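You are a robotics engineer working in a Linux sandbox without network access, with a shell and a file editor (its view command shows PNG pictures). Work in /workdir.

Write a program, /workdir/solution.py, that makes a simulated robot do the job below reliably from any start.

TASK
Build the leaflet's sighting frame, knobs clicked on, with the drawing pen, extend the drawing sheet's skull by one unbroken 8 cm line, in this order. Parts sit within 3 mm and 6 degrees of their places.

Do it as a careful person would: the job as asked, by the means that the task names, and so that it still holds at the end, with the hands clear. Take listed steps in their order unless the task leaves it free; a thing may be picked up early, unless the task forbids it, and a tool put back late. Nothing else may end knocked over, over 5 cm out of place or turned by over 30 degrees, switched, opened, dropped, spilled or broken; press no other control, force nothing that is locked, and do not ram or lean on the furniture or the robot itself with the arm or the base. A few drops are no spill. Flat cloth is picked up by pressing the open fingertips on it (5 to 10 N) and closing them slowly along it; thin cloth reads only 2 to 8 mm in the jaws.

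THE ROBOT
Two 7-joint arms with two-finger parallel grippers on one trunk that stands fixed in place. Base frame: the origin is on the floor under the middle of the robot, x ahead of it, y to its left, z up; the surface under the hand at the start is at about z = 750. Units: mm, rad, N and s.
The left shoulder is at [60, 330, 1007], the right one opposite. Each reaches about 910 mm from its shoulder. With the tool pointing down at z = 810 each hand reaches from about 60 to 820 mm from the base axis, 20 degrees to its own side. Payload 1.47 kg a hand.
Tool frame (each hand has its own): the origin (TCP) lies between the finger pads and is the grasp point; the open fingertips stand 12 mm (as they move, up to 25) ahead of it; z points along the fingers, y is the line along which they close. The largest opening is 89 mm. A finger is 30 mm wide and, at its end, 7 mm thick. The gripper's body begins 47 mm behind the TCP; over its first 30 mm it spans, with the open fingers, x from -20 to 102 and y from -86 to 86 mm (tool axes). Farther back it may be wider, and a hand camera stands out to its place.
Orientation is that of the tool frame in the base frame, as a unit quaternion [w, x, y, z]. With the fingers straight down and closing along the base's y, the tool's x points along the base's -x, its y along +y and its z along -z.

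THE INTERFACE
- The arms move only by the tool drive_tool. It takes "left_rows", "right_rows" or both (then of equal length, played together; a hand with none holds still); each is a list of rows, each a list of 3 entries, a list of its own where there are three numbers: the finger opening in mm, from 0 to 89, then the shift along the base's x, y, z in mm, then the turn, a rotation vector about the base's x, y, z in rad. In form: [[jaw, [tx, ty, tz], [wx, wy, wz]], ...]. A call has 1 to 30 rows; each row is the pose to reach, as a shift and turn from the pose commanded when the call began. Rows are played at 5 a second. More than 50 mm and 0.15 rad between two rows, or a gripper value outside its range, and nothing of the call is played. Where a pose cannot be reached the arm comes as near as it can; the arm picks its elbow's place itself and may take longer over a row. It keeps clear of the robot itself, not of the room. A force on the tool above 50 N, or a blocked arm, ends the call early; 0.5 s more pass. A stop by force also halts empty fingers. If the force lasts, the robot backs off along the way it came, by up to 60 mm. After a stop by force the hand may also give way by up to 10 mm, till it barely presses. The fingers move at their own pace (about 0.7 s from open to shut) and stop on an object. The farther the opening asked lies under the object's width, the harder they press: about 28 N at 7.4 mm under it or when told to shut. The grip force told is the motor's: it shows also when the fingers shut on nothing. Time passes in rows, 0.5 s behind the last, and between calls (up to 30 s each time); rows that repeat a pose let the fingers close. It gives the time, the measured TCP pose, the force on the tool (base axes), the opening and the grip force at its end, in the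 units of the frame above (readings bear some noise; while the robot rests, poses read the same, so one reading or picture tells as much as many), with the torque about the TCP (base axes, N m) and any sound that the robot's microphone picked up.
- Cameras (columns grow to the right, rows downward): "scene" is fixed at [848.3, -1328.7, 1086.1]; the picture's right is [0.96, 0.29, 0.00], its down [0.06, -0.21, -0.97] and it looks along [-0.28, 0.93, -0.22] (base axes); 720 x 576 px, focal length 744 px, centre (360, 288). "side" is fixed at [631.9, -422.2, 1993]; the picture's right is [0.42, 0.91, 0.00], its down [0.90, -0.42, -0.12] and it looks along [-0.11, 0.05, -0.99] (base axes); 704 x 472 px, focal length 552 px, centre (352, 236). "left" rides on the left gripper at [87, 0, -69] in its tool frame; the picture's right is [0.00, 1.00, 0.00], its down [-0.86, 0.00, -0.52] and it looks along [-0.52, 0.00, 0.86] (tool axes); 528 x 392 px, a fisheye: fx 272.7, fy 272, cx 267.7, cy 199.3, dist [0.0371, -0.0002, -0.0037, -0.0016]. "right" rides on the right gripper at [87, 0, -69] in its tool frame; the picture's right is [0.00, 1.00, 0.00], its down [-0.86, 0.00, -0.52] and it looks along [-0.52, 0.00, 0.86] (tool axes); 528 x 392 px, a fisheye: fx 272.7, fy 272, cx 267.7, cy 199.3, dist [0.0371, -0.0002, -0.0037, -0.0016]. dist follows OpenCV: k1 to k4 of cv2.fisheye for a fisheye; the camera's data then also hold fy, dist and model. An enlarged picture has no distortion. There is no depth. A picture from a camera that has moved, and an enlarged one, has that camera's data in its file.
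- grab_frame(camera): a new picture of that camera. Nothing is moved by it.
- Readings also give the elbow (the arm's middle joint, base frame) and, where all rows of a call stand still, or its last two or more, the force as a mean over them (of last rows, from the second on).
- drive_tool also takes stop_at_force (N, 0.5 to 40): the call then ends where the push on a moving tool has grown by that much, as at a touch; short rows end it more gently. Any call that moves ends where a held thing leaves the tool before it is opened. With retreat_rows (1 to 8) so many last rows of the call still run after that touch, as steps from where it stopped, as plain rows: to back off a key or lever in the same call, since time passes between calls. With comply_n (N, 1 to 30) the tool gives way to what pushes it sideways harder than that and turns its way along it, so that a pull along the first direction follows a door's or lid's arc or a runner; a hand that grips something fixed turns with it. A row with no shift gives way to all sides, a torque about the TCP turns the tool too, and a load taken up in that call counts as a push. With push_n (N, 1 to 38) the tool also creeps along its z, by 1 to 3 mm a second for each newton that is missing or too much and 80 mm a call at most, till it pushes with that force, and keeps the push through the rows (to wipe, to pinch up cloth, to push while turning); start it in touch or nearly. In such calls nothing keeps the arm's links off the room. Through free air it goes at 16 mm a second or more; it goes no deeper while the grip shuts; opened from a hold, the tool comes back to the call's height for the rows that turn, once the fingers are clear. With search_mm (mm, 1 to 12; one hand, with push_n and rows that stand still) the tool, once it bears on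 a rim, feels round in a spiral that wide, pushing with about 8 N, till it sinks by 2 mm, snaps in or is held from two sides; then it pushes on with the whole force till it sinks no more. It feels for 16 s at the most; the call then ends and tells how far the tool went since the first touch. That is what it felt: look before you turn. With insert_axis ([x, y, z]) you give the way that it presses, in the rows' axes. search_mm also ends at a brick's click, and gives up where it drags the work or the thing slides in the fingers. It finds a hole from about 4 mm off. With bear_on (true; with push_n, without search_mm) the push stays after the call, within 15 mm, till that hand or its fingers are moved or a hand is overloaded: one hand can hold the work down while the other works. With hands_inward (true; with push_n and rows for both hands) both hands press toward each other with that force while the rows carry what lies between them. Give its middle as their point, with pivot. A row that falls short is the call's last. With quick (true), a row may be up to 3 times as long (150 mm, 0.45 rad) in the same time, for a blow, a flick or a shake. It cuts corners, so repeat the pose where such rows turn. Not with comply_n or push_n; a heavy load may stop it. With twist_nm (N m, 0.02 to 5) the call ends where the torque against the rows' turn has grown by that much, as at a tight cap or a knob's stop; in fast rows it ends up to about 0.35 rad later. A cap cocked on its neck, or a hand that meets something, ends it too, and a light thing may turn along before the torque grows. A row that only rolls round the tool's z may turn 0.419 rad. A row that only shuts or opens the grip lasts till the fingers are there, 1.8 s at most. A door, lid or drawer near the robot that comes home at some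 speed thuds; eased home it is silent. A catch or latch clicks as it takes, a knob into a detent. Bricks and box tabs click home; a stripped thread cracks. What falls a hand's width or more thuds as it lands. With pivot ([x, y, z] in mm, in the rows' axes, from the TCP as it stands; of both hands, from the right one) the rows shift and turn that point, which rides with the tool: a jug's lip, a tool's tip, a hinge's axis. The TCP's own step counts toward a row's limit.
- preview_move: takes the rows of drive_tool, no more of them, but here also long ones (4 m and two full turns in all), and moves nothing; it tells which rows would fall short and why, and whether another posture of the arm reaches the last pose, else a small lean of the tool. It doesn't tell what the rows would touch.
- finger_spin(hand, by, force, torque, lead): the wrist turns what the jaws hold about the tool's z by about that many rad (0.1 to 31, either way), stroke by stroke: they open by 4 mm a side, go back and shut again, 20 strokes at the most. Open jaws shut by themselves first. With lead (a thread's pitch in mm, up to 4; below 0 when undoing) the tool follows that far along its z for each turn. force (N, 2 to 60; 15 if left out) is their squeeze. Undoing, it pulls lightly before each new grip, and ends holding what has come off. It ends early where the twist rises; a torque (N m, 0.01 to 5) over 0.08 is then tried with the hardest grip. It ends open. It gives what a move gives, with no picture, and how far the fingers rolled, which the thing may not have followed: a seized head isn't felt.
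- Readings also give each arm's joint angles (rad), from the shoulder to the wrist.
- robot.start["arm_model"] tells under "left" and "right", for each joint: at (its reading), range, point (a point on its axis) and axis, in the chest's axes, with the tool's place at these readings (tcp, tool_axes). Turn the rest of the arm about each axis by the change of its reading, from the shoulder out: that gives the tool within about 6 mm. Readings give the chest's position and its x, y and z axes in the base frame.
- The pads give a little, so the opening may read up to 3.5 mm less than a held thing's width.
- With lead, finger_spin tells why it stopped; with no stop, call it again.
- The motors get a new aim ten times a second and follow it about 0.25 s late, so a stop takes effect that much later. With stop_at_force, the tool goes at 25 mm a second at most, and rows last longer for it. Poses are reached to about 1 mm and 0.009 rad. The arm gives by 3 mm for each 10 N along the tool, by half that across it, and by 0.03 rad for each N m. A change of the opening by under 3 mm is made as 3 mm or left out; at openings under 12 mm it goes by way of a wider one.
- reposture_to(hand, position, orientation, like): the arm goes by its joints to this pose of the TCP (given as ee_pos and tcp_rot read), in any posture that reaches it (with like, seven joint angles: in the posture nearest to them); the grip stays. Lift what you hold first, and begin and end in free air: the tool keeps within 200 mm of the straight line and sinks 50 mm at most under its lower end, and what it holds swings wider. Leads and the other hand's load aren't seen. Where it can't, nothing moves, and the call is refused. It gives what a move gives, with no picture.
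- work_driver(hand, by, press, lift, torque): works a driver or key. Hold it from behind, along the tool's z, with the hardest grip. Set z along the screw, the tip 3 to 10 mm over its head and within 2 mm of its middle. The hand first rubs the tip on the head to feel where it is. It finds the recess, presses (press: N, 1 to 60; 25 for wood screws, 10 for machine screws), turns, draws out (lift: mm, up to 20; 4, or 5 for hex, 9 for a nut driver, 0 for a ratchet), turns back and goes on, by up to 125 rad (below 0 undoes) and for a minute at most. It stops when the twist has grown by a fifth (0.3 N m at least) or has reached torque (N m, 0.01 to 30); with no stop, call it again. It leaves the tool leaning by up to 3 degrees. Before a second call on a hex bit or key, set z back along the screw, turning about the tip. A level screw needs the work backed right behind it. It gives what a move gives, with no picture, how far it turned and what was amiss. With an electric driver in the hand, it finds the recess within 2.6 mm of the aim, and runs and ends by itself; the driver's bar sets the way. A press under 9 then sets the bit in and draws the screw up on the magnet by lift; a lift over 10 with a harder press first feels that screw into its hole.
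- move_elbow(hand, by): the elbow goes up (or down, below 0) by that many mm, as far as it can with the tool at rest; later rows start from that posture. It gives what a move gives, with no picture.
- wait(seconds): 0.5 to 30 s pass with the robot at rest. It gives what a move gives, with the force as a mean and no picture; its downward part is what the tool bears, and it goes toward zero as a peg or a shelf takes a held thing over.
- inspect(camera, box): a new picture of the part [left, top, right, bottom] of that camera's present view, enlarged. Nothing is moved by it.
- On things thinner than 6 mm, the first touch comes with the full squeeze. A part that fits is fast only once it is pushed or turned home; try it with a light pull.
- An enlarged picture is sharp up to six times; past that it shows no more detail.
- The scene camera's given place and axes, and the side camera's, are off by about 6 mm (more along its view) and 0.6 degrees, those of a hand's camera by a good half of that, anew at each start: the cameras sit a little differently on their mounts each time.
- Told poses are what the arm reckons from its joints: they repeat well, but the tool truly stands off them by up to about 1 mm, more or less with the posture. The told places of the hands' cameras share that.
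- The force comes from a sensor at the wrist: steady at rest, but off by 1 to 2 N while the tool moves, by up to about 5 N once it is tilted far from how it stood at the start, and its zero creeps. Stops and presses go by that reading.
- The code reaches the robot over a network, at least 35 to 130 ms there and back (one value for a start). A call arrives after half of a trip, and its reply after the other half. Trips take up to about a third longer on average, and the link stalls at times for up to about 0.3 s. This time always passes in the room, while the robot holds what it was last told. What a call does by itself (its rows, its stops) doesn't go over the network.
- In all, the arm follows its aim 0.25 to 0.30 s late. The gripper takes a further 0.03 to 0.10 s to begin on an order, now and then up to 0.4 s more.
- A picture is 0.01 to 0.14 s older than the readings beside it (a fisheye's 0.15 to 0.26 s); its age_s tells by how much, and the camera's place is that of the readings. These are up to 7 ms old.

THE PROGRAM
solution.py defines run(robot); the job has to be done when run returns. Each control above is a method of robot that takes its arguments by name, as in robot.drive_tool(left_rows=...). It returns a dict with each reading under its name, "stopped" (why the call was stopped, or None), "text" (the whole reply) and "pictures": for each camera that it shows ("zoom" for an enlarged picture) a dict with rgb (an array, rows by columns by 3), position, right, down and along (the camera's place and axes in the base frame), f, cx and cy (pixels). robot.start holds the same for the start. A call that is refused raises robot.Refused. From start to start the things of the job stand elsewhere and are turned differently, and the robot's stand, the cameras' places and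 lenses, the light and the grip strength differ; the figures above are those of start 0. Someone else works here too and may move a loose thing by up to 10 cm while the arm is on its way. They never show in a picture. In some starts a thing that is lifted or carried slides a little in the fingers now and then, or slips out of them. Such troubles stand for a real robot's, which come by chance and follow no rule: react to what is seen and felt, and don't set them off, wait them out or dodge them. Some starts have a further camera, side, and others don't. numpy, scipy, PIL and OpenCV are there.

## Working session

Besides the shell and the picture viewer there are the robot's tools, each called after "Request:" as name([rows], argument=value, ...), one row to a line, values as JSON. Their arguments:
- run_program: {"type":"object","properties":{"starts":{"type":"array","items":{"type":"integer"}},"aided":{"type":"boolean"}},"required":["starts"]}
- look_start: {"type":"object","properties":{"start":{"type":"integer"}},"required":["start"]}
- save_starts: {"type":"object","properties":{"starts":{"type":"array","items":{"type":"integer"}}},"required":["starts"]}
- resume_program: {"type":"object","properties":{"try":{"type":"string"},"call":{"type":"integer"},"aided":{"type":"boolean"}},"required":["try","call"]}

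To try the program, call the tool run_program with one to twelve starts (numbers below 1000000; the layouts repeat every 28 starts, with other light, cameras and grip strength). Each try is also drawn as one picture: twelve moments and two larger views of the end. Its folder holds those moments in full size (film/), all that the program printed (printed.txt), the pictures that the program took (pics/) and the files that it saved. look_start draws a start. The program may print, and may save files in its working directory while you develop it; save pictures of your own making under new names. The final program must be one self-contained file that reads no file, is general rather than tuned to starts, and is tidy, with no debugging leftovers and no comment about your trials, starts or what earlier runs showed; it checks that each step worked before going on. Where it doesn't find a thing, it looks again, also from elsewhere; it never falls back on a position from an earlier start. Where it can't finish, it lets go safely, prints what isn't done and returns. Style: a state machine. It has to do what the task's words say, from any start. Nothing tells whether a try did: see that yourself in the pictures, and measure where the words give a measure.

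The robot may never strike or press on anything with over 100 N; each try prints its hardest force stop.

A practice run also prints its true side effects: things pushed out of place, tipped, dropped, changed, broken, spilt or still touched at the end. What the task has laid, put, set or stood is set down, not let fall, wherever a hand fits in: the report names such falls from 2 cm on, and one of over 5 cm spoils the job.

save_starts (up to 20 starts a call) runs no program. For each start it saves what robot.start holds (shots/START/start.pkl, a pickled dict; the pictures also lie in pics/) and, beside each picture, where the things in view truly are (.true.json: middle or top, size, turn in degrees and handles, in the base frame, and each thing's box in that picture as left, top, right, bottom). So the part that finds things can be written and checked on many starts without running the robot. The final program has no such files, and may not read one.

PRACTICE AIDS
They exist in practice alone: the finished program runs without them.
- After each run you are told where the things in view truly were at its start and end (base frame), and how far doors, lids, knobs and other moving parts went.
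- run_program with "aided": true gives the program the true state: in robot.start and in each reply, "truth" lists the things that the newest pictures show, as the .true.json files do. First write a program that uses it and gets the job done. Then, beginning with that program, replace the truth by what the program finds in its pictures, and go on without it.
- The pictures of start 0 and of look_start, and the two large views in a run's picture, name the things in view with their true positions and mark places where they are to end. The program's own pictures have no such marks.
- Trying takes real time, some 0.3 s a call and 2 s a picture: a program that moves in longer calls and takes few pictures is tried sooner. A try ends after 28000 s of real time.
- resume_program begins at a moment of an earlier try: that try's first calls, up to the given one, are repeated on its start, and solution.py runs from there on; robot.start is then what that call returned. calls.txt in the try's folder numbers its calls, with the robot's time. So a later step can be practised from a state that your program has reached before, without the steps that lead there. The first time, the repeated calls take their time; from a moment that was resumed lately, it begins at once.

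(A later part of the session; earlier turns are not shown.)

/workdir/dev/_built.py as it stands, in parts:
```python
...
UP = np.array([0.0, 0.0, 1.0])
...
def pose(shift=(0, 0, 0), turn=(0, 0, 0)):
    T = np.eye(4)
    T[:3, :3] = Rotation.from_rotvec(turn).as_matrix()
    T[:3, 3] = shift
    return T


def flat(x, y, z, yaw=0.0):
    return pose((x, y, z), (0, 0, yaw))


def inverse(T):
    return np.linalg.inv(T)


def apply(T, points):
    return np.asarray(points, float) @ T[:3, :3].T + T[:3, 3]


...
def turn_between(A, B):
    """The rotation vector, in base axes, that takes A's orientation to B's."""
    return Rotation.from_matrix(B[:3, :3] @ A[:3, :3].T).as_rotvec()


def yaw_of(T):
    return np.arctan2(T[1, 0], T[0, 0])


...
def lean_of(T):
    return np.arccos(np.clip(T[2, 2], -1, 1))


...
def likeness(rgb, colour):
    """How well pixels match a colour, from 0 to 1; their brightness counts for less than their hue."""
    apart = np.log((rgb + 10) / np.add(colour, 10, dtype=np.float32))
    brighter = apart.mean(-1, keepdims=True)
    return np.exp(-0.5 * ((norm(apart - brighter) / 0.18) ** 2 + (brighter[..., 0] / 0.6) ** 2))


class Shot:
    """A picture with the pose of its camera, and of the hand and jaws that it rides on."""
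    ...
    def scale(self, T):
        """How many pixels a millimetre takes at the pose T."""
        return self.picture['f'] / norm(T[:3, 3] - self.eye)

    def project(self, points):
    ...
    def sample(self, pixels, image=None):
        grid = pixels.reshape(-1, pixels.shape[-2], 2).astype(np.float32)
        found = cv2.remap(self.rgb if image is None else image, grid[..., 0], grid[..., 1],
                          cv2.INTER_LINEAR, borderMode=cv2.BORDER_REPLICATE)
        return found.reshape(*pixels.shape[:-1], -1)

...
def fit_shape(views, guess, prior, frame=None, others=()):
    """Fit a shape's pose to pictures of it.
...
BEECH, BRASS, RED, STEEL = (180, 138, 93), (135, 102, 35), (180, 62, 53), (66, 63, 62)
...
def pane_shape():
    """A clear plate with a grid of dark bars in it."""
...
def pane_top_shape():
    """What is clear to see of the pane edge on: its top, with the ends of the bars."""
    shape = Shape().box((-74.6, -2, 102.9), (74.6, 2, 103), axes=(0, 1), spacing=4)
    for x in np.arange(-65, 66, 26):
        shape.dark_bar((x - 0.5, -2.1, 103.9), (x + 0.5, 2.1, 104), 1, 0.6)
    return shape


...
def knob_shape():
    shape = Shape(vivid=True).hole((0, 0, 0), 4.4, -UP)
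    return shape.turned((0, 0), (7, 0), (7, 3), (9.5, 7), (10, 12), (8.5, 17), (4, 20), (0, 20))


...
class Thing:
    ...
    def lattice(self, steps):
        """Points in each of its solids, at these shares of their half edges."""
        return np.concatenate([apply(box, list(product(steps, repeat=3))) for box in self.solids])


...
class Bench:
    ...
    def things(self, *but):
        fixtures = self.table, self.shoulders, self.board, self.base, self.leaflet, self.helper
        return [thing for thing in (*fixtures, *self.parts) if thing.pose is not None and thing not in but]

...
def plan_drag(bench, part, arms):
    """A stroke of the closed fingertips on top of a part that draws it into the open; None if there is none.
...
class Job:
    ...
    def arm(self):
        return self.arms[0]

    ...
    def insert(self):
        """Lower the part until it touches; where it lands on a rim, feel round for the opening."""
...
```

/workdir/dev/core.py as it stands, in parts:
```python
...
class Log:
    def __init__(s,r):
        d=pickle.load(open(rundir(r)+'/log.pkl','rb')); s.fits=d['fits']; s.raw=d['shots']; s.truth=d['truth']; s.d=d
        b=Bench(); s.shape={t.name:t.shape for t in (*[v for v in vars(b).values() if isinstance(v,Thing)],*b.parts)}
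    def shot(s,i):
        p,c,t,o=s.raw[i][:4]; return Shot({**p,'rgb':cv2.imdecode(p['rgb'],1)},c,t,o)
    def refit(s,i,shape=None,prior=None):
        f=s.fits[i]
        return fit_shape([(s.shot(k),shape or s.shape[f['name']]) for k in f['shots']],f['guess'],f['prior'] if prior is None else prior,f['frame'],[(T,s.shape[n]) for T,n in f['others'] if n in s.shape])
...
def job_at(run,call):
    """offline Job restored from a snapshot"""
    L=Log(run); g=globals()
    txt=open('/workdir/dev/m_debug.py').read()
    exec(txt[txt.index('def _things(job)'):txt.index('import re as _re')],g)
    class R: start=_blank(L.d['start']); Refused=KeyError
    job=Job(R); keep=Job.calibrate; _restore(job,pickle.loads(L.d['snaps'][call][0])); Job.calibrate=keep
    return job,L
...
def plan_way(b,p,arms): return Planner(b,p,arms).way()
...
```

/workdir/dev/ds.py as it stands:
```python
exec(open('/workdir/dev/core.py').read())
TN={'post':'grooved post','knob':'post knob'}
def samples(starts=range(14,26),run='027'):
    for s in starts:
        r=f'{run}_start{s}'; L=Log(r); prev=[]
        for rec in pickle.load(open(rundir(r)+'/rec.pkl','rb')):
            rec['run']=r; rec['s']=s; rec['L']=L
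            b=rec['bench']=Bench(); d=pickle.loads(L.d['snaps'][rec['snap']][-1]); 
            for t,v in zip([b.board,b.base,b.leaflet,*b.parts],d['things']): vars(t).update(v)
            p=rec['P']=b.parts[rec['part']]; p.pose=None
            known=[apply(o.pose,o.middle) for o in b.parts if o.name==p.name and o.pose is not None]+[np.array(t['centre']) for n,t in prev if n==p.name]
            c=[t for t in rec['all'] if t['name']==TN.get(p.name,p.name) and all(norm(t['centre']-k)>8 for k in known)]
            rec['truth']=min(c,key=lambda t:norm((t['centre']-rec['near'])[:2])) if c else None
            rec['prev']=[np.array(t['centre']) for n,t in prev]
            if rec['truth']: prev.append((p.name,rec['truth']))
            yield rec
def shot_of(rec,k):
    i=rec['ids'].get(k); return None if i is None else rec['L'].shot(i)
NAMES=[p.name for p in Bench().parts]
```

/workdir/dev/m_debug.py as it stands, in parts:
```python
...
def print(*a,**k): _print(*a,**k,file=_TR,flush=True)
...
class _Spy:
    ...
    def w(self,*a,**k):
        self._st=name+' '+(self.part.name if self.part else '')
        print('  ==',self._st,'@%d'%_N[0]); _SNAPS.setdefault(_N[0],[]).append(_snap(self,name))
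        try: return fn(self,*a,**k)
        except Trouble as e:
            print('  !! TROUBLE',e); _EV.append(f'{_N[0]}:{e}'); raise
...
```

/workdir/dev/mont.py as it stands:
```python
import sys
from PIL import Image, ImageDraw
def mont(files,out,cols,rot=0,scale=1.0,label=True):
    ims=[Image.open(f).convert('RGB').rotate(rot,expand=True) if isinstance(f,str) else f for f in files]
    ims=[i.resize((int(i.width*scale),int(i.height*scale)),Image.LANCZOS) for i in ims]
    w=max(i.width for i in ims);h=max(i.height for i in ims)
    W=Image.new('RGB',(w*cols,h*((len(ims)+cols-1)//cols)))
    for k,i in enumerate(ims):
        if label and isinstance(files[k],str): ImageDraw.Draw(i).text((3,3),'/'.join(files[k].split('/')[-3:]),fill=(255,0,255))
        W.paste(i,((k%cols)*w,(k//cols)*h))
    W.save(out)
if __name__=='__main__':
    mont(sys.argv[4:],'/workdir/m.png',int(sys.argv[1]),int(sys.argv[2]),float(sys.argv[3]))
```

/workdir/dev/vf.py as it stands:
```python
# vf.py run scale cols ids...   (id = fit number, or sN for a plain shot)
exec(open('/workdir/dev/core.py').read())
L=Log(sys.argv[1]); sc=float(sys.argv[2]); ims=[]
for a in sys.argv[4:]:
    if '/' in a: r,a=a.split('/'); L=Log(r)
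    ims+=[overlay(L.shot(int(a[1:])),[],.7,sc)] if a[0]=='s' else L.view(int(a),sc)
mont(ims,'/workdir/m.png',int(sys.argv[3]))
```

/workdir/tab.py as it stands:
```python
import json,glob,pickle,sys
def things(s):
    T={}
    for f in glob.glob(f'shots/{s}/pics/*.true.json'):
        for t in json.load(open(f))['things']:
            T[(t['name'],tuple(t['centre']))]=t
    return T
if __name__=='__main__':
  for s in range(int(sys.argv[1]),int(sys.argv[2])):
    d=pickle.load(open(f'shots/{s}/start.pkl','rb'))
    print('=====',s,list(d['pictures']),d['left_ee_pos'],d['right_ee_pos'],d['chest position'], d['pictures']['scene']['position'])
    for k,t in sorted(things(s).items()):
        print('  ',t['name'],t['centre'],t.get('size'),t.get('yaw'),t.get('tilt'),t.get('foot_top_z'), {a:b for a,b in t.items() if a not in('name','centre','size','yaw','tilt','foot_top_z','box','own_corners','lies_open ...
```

View /workdir/m.png

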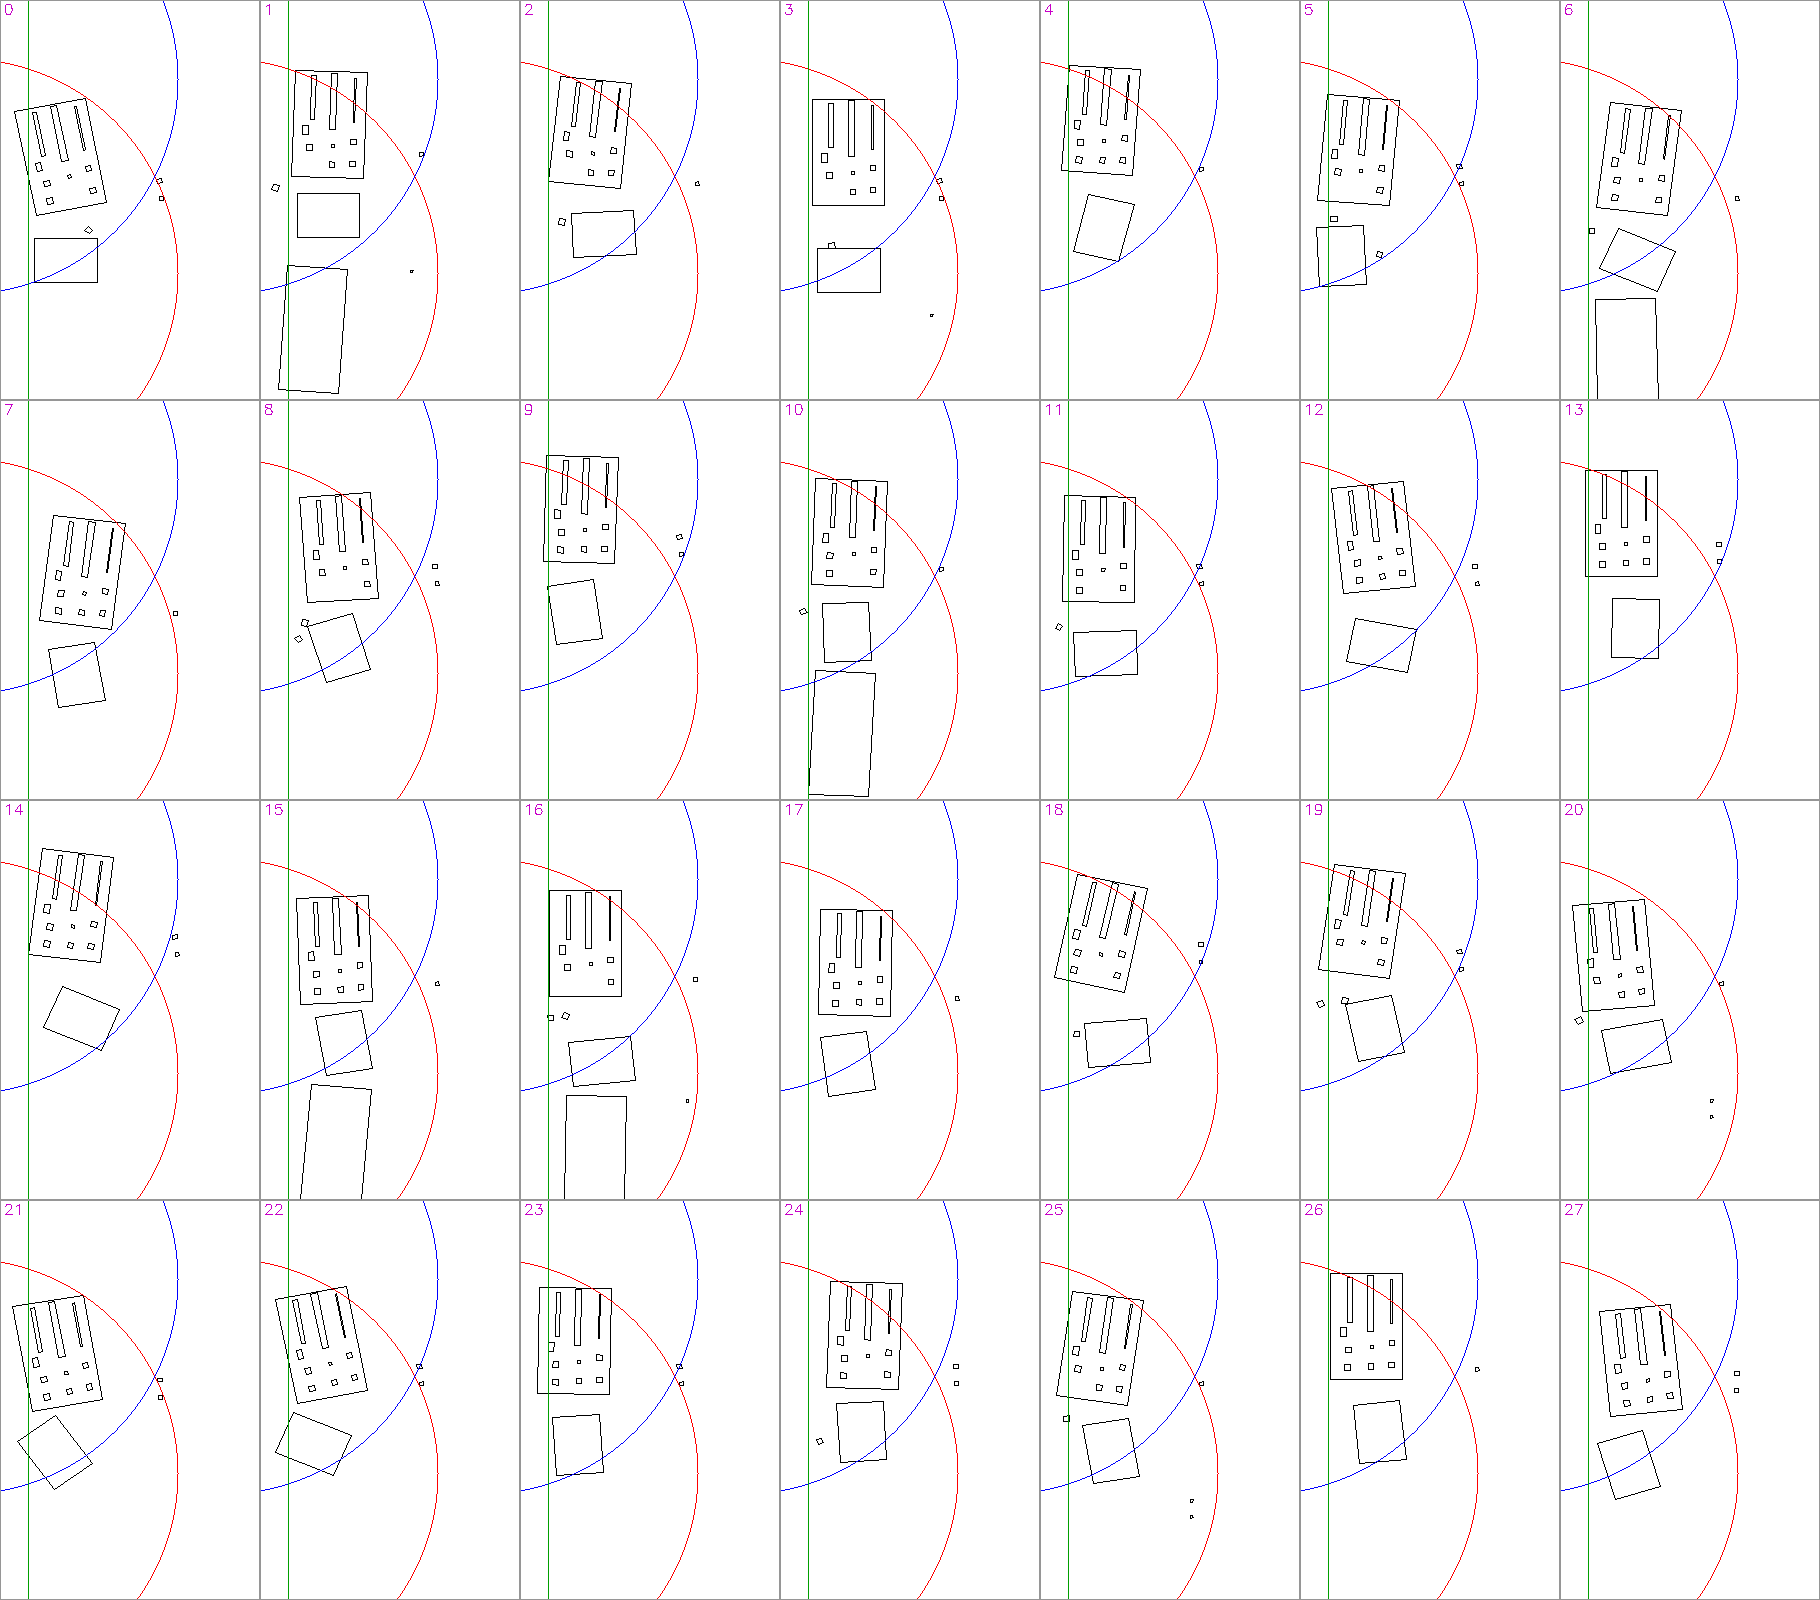

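```bash
cd /workdir && export OMP_NUM_THREADS=1 OPENBLAS_NUM_THREADS=1 && sed -i "s/\*b.parts)}$/*b.parts)}; s.shape['?']=pane_top_shape()/" dev/core.py && rm -f m.png && python dev/vf.py 029_start32 1.0 3 115 113 134 && python -c "
from PIL import Image; print(Image.open('/workdir/m.png').size)"
```

```text
(1584, 1056)
```

View /workdir/m.png

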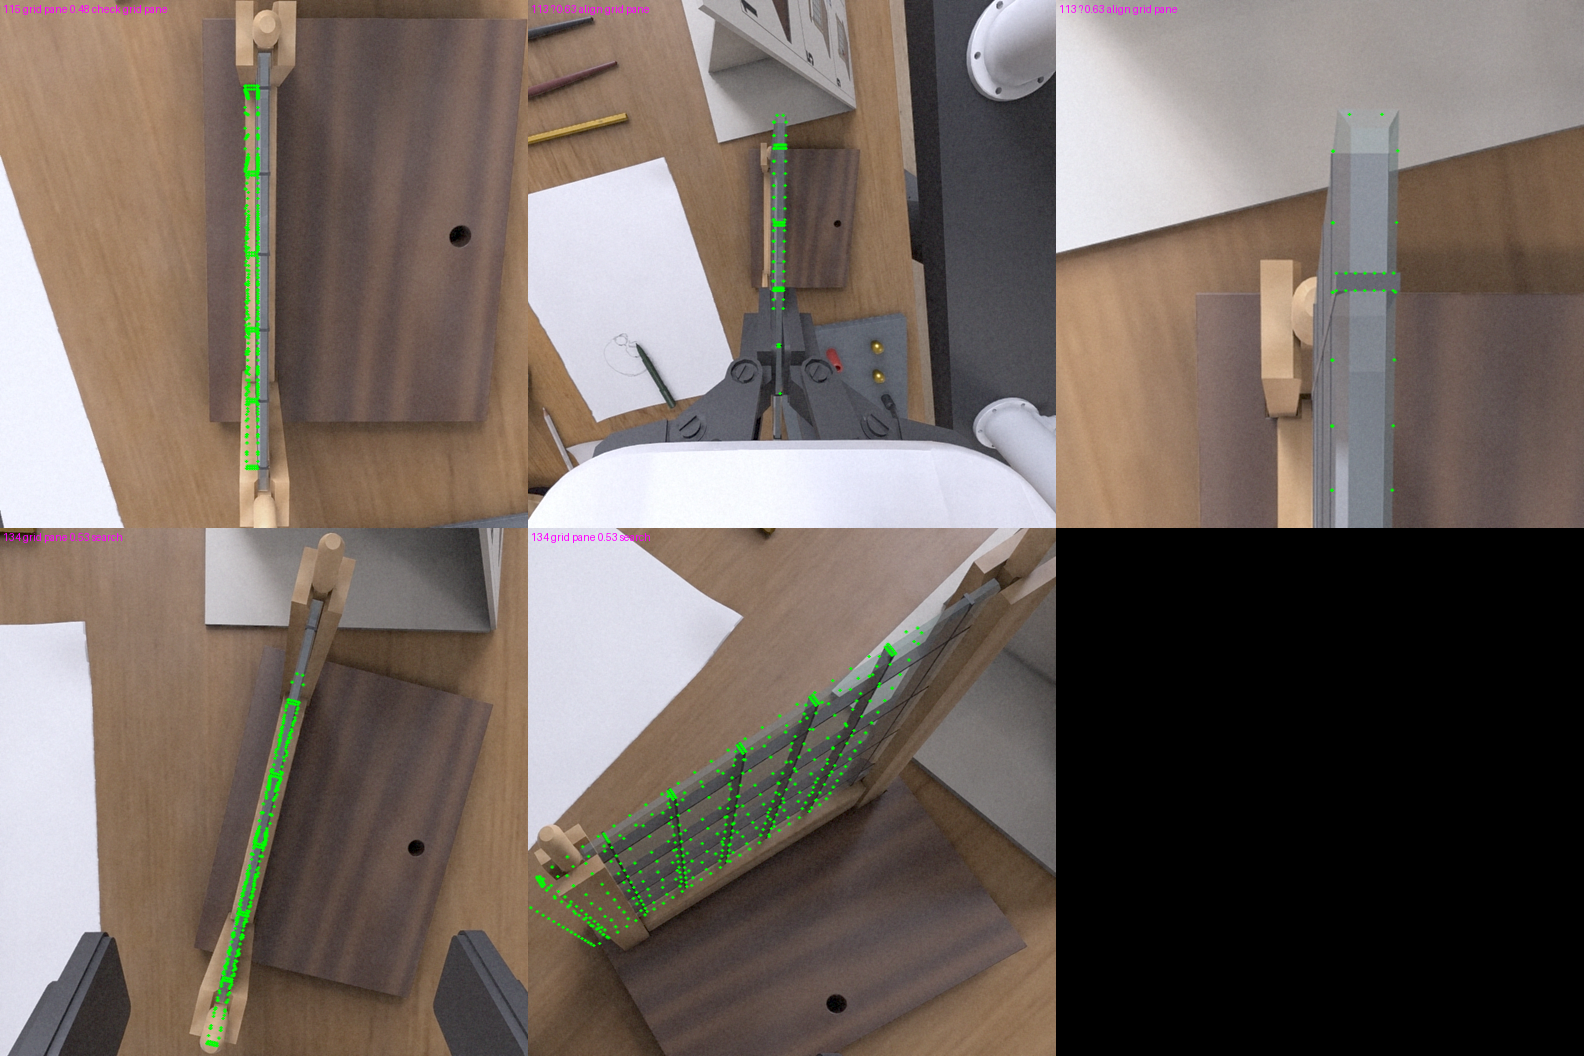

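```bash
cd /workdir && export OMP_NUM_THREADS=1 OPENBLAS_NUM_THREADS=1 && cat > /tmp/t3.py <<'EOF'
exec(open('/workdir/dev/core.py').read())
for r in sorted(glob.glob('runs/02[5-9]*')):
    if not os.path.exists(r+'/log.pkl'): continue
    try: L=Log(os.path.basename(r))
    except Exception as e: continue
    for i,f in enumerate(L.fits):
        if f['state'].startswith('check grid'):
            out=[]
            for sh in (pane_shape(),pane_top_shape()):
                g=L.refit(i,sh); d=inverse(f['guess'])@g.pose
                out.append(f"s={g.support:.2f} d={(apply(d,52*UP)-52*UP).round(1)} r={np.degrees(turn_between(np.eye(4),d)).round(1)}")
            print(os.path.basename(r),*out)
EOF
python /tmp/t3.py; dev/pq 029_start31 165 400 | cut -c1-150 | head -30
```

```text
026_start10 s=0.69 d=[-0.2  0.5 -0.2] r=[ 0.1 -0.   0.4] s=0.72 d=[-0.2  0.2 -0.2] r=[-0.1  0.   0.5]
026_start13 s=0.71 d=[ 0.2 -0.4 -0. ] r=[-0.2  0.   0.2] s=0.71 d=[ 0.2 -0.3  0. ] r=[0.1 0.  0.2]
026_start3 s=0.65 d=[-0.5 -0.7  0.1] r=[-0.2  0.2  0.1] s=0.78 d=[-0.2 -0.5 -0.2] r=[ 0.1 -0.  -0.1]
028_start4 s=0.69 d=[-0.2  0.4  0. ] r=[1.  0.1 0.1] s=0.75 d=[-0.2 -0.4  0. ] r=[ 0.2  0.2 -0.1]
029_start31 s=0.66 d=[-1.1 -0.3 -0.3] r=[-0.2  0.2 -0.2] s=0.81 d=[-0.8 -0.2 -0.7] r=[ 0.   0.  -0.2]
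029_start32 s=0.48 d=[ 0.3 -3.9 -0.2] r=[0.5 0.2 0.1] s=0.78 d=[ 0.6 -0.9 -0.1] r=[ 0.3 -0.   0.3]
029_start36 s=0.59 d=[-0.4 -0.7 -0.5] r=[-0.5  0.1 -0.2] s=0.63 d=[-0.7 -0.1 -0.4] r=[0.  0.5 0.1]
029_start37 s=0.60 d=[-0.7  1.   1.2] r=[ 0.7  0.2 -0.2] s=0.71 d=[-0.3  0.4  1.1] r=[-0.1 -0.1 -0.2]
029_start38 s=0.73 d=[ 0.3 -0.1 -0.5] r=[-0.5  0.2  0.2] s=0.73 d=[ 0.3  0.  -0.5] r=[0.  0.2 0.6]
 == press knob @165
 169 t248 drive r n4 j0 [0.0 0.0 -16.0] {sf: 3} -> [322.3 -272.9 952.9] F[-0.3 0.0 0.7] w0.0 g21 STOP 4 (right) FORCE 
 175 t253 drive r n1 j0 [-1.2 0.3 -3.0] -> [323.0 -272.6 951.4] F[-0.9 -0.2 28.0] w0.0 g22 {'heard': 'snap'}
 == check knob @176
 fit#134 knob s=0.76/1.0 d=[-0.5 0.1 0.5] r=[-1 -2 0] at=[321.5 -272.9 906.5]
 == choose knob @178
 !! TROUBLE there is no way to take the knob
 == recover knob @178
 == survey knob @181
 == resume knob @196
 == choose knob @196
 == search knob @196
 guess#150 r150 ev=0.52 s=0.71 v=1.0 tone=0.43 at=[347.3 -236.0 758.2] tilt=12 true [346.0, -236.0, 760.0] tilt 0
 guess#151 r12 ev=0.37 s=0.51 v=1.0 tone=0.42 at=[347.0 -236.8 757.1] tilt=6 true [346.0, -236.0, 760.0] tilt 0
 guess#152 r150 ev=0.54 s=0.69 v=0.7 tone=0.49 at=[347.1 -236.6 757.6] tilt=74 true [346.0, -236.0, 760.0] tilt 0
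 guess#153 r12 ev=0.38 s=0.53 v=1.0 tone=0.42 at=[347.3 -236.4 759.9] tilt=2 true [346.0, -236.0, 760.0] tilt 0
 posture differs [-0.77 0.01 0.31 1.79 0.51 1.40 -1.84] [-0.46 0.02 0.00 1.79 0.52 1.40 -1.84]
 guess#154 r150 ev=0.34 s=0.45 v=1.0 tone=0.46 at=[724.2 -478.7 756.7] tilt=83 true [346.0, -236.0, 760.0] tilt 0
 posture differs [-0.65 -0.05 -0.27 1.61 0.05 1.54 1.63] [-0.93 -0.04 0.00 1.60 0.06 1.55 1.63]
 posture differs [-0.76 -0.06 -0.27 1.61 -0.02 1.59 1.71] [-1.04 -0.06 0.00 1.61 -0.00 1.59 1.70]
 guess#155 r150 ev=0.59 s=0.75 v=1.0 tone=0.49 at=[347.1 -236.8 759.3] tilt=3 true [346.0, -236.0, 760.0] tilt 0
 guess#156 r12 ev=0.38 s=0.53 v=1.0 tone=0.43 at=[348.6 -239.3 755.5] tilt=3 true [346.0, -236.0, 760.0] tilt 0
 guess#157 r150 ev=0.41 s=0.73 v=0.5 tone=0.43 at=[346.6 -236.9 758.9] tilt=8 true [346.0, -236.0, 760.0] tilt 0
 guess#158 r12 ev=0.40 s=0.56 v=1.0 tone=0.42 at=[348.6 -239.4 755.5] tilt=5 true [346.0, -236.0, 760.0] tilt 0
The knob cannot be found.
```

```bash
cd /workdir && export OMP_NUM_THREADS=1 OPENBLAS_NUM_THREADS=1 && rm m.png; python dev/vf.py 029_start31 0.75 4 151 153 && python - <<'EOF'
import json,glob,sys
sys.path.insert(0,'/workdir'); import tab
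for s in (3,31,59):
    print(s,[(t['name'],t['centre'],t.get('yaw')) for t in tab.things(s).values() if t['name'] in('post knob','frame base','sight sleeve')])
EOF
```

```text
3 [('frame base', [401.0, -321.0, 761.0], 0.0), ('sight sleeve', [413.0, -52.0, 788.0], -90.0), ('post knob', [338.0, 3.0, 778.0], -90.0), ('post knob', [346.0, -236.0, 760.0], 3.0)]
31 [('frame base', [401.0, -321.0, 761.0], 0.0), ('sight sleeve', [413.0, -52.0, 788.0], -90.0), ('post knob', [338.0, 3.0, 778.0], -90.0), ('post knob', [346.0, -236.0, 760.0], 3.0)]
59 [('frame base', [401.0, -321.0, 761.0], 0.0), ('sight sleeve', [413.0, -52.0, 788.0], -90.0), ('post knob', [338.0, 3.0, 778.0], -90.0), ('post knob', [346.0, -236.0, 760.0], 3.0)]
```

View /workdir/m.png

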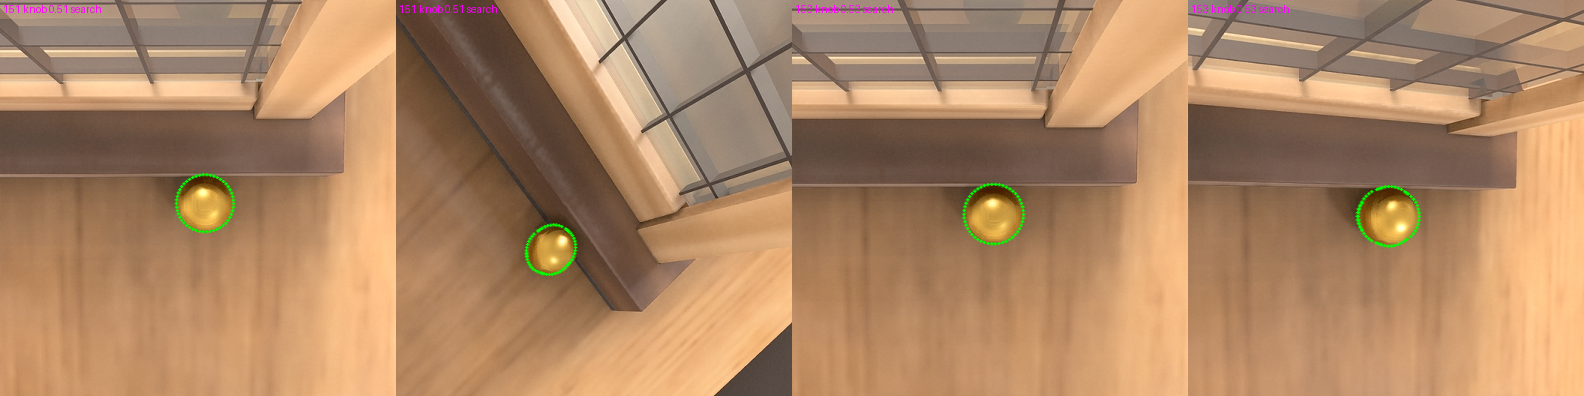

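```bash
cd /workdir && export OMP_NUM_THREADS=1 OPENBLAS_NUM_THREADS=1 && cat > /tmp/t4.py <<'EOF'
exec(open('/workdir/dev/core.py').read())
job,L=job_at('029_start31',178); b=job.bench; p=b.parts[6]
print(p.pose[:3,3], b.base.pose[:3,3], yaw_of(b.base.pose))
for dy in (None,0,1,2,4,8,15):
    if dy is not None: p.pose=flat(346,-236+dy,750)
    t=time.time(); w=plan_way(b,p,job.arms); t1=time.time()-t
    d=plan_drag(b,p,job.arms)
    print(dy,w and (w.purpose,w.arm.side,round(w.cost,1),round(lean_of(w.starts[0]@w.grip@pose(turn=(np.pi,0,0))),2)),round(t1,1),d and ((d.end-d.starts[0])[:3,3],round(d.cost,1),(d.starts[0]@d.grip)[:3,2]))
for i in (151,153,150):
  f=L.fits[i]
  for k in f['shots']:
    s=L.shot(k); core=apply(f['pose'],p.lattice((-0.5,0,0.5))); c=s.sample(s.project(core)[None])[0]
    print(i,k,np.median(c,0),likeness(c,BRASS).mean(), 'img median',np.median(s.rgb.reshape(-1,3),0), 'scale',s.scale(f['pose']))
    for hv in (0,1):
        sh=knob_shape(); sh.vivid=bool(hv); sc=Shot.scale; Shot.scale=lambda *a:1
        print('    hues',hv,round(fit_shape([(s,sh)],f['pose'],(1,1,.3,0,0,0)).support,2)); Shot.scale=sc
EOF
python /tmp/t4.py; cat dev/evs.py | head -60
```

```text
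[ 347.5 -237.   750. ] [ 402.23 -320.44  750.  ] 0.00210261410401596
None None 10.6 (array([42.,  0.,  0.]), np.float64(54.5), array([-0.   , -0.682, -0.732]))
0 ('seat', 'left', np.float64(10.2), np.float64(1.1)) 1.3 (array([42.,  0.,  0.]), np.float64(60.9), array([-0.   , -0.389, -0.921]))
1 ('seat', 'left', np.float64(12.1), np.float64(1.11)) 1.2 (array([29.698, 29.698,  0.   ]), np.float64(41.6), array([-0.   , -0.389, -0.921]))
2 ('seat', 'left', np.float64(11.7), np.float64(1.1)) 1.3 (array([29.698, 29.698,  0.   ]), np.float64(40.5), array([-0.   , -0.389, -0.921]))
4 ('seat', 'right', np.float64(8.4), np.float64(0.85)) 1.3 (array([29.698, 29.698,  0.   ]), np.float64(38.5), array([-0.   , -0.389, -0.921]))
8 ('seat', 'right', np.float64(9.1), np.float64(0.85)) 1.5 (array([29.698, 29.698,  0.   ]), np.float64(36.1), array([-0.   , -0.389, -0.921]))
15 ('seat', 'right', np.float64(6.7), np.float64(0.35)) 1.7 (array([29.698, 29.698,  0.   ]), np.float64(33.1), array([-0.   , -0.389, -0.921]))
151 40 [203.262 140.574  42.732] 0.45687154 img median [166. 112.  72.] scale 3.5758995059006438
    hues 0 0.53
    hues 1 0.67
151 41 [183.789 125.371  36.062] 0.40791324 img median [136. 100.  62.] scale 2.591246937609977
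    hues 0 0.46
    hues 1 0.64
153 44 [190.076 127.99   38.333] 0.48121926 img median [152. 104.  68.] scale 3.7160371075413985
    hues 0 0.44
    hues 1 0.53
153 45 [196.624 130.602  37.32 ] 0.38361493 img median [152. 104.  72.] scale 3.727896181835597
    hues 0 0.63
    hues 1 0.57
150 38 [187.875 126.719  38.578] 0.4479608 img median [176. 124.  86.] scale 1.5482349118646446
    hues 0 0.52
    hues 1 0.69
150 39 [160.969 108.906  31.758] 0.4259462 img median [153. 110.  77.] scale 1.2178313299683945
    hues 0 0.49
    hues 1 0.73
# evs.py part-indices... : evaluate guess_poses on the drop set
exec(open('/workdir/dev/ds.py').read())
import time as _t
want=set(map(int,sys.argv[2].split(','))); out={}
for r in samples():
    if r['part'] not in want or not r['truth'] or r['truth']['centre'][2]<700: continue
    shots=[shot_of(r,k) for k in 'AB']; P=r['P']; c=np.array(r['truth']['centre']); t0=_t.time()
    if None in shots: print(r['s'],P.name,'no view'); continue
    P.shape.vivid=P.shape.vivid and 'plain' not in sys.argv[1]; fits=guess_poses(shots,P,r['near'],150,r['bench'],[])
    if P.name=='knob': fits=[f for f in fits if all(norm(apply(f.pose,P.middle)-q)>8 for q in r['prev'])]
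    err=[norm(apply(f.pose,P.middle)-c) for f in fits]; ok=[i for i,e in enumerate(err) if e<6]; bad=[i for i,e in enumerate(err) if e>15]
    tl=lambda f:round(np.degrees(lean_of(f.pose)))
    print(r['s'],P.name,'t',r['truth']['tilt'],'d%.0f'%np.abs(c-r['near'])[:2].max(),'|',(f"rank {ok[0]} ev {fits[ok[0]].evidence:.2f} s {fits[ok[0]].support:.2f} tone {fits[ok[0]].tone:.2f} err {err[ok[0]]:.1f} tilt {tl(fits[ok[0]])}" if ok else f'MISS nearest {min(err):.0f}'),'| false %.2f %.2f'%((fits[bad[0]].evidence,fits[bad[0]].tone) if bad else (0,0)),'%.0fs'%(_t.time()-t0),flush=True)
    out[(r['s'],r['part'])]=fits[:8]
pickle.dump({k:[(f.pose,f.support,f.in_view) for f in v] for k,v in out.items()},open(f'/tmp/evs_{sys.argv[1]}.pkl','wb'))
```

```bash
cd /workdir && export OMP_NUM_THREADS=1 OPENBLAS_NUM_THREADS=1 && cat > /tmp/t5.py <<'EOF'
import numpy as np,glob
from PIL import Image
np.set_printoptions(precision=2,suppress=True,linewidth=170)
rows=[]
for s in range(0,70):
    for c in('left','right'):
        f=glob.glob(f'/workdir/shots/{s}/pics/*{c}.png')[0]; im=np.asarray(Image.open(f).convert('RGB')).astype(float)
        w=np.median(im[365:385,220:310].reshape(-1,3),0); k=np.median(im[315:330,60:110].reshape(-1,3),0); t=np.median(im[60:250,100:430].reshape(-1,3),0)
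        rows.append([*w,*k,*t])
R=np.array(rows); 
def ch(X): L=np.log(X+10); return L-L.mean(1,keepdims=True)
for n,i in(('white',0),('black',3),('table',6)):
    X=R[:,i:i+3]; print(n,X.mean(0),X.std(0),X.max(0),'chroma sd',ch(X).std(0))
print(np.corrcoef(ch(R[:,:3])[:,0],ch(R[:,3:6])[:,0])[0,1],np.corrcoef(ch(R[:,:3])[:,0],ch(R[:,6:])[:,0])[0,1])
print(R[62:64],R[6:8])
EOF
python /tmp/t5.py; cat dev/lays.py | head -50
```

```text
white [183.71 157.88 131.21] [33.4  35.08 41.83] [255. 254. 253.] chroma sd [0.11 0.03 0.12]
black [162.14 133.44  90.8 ] [63.67 50.3  32.65] [255.  253.  166.5] chroma sd [0.11 0.05 0.11]
table [138.26 108.84  81.98] [21.66 18.67 19.41] [232. 233. 231.] chroma sd [0.07 0.02 0.07]
0.06832248949621891 0.048241174784855005
[[215.  194.  174.  175.  137.5  96.  153.  118.   86. ]
 [242.  200.  170.  247.  172.  104.  166.  119.   81. ]] [[255.  254.  253.  255.  253.  164.  206.  156.  119. ]
 [172.  118.   71.  147.5 160.  115.  152.  108.   77. ]]
exec(open('/workdir/dev/core.py').read())
import tab, time as _t
def layout(s,built=0):
    T=list(tab.things(s).values()); g=lambda n:[t for t in T if t['name']==n]
    b=Bench(); P=lambda t,z:flat(*t['centre'][:2],z,np.radians(t['yaw'] or 0))
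    b.board.pose=P(g('frame board')[0],750); b.base.pose=P(g('frame base')[0],750)
    b.leaflet.pose=flat(365,min(-590,b.base.pose[1,3]-335),750,np.radians(-84))
    for i,p in enumerate(b.parts[:10]):
        p.pose=b.board.pose@pose(p.slot)
        if p.tint and i!=5:
            for t in g('post knob' if p.name=='knob' else p.name):
                if not b.covers(b.board,np.array(t['centre'])): p.pose=P(t,750)
        if i<built: p.pose=b.seat(p)
    class R: start=pickle.load(open(f'/workdir/shots/{s}/start.pkl','rb')); Refused=KeyError
    return b,[Arm(R,'right'),Arm(R,'left')]
def say(w): return w and f"{w.purpose}/{w.arm.side[0]}/{lean_of(w.starts[0]@w.grip@pose(turn=(np.pi,0,0))):.1f}"
```

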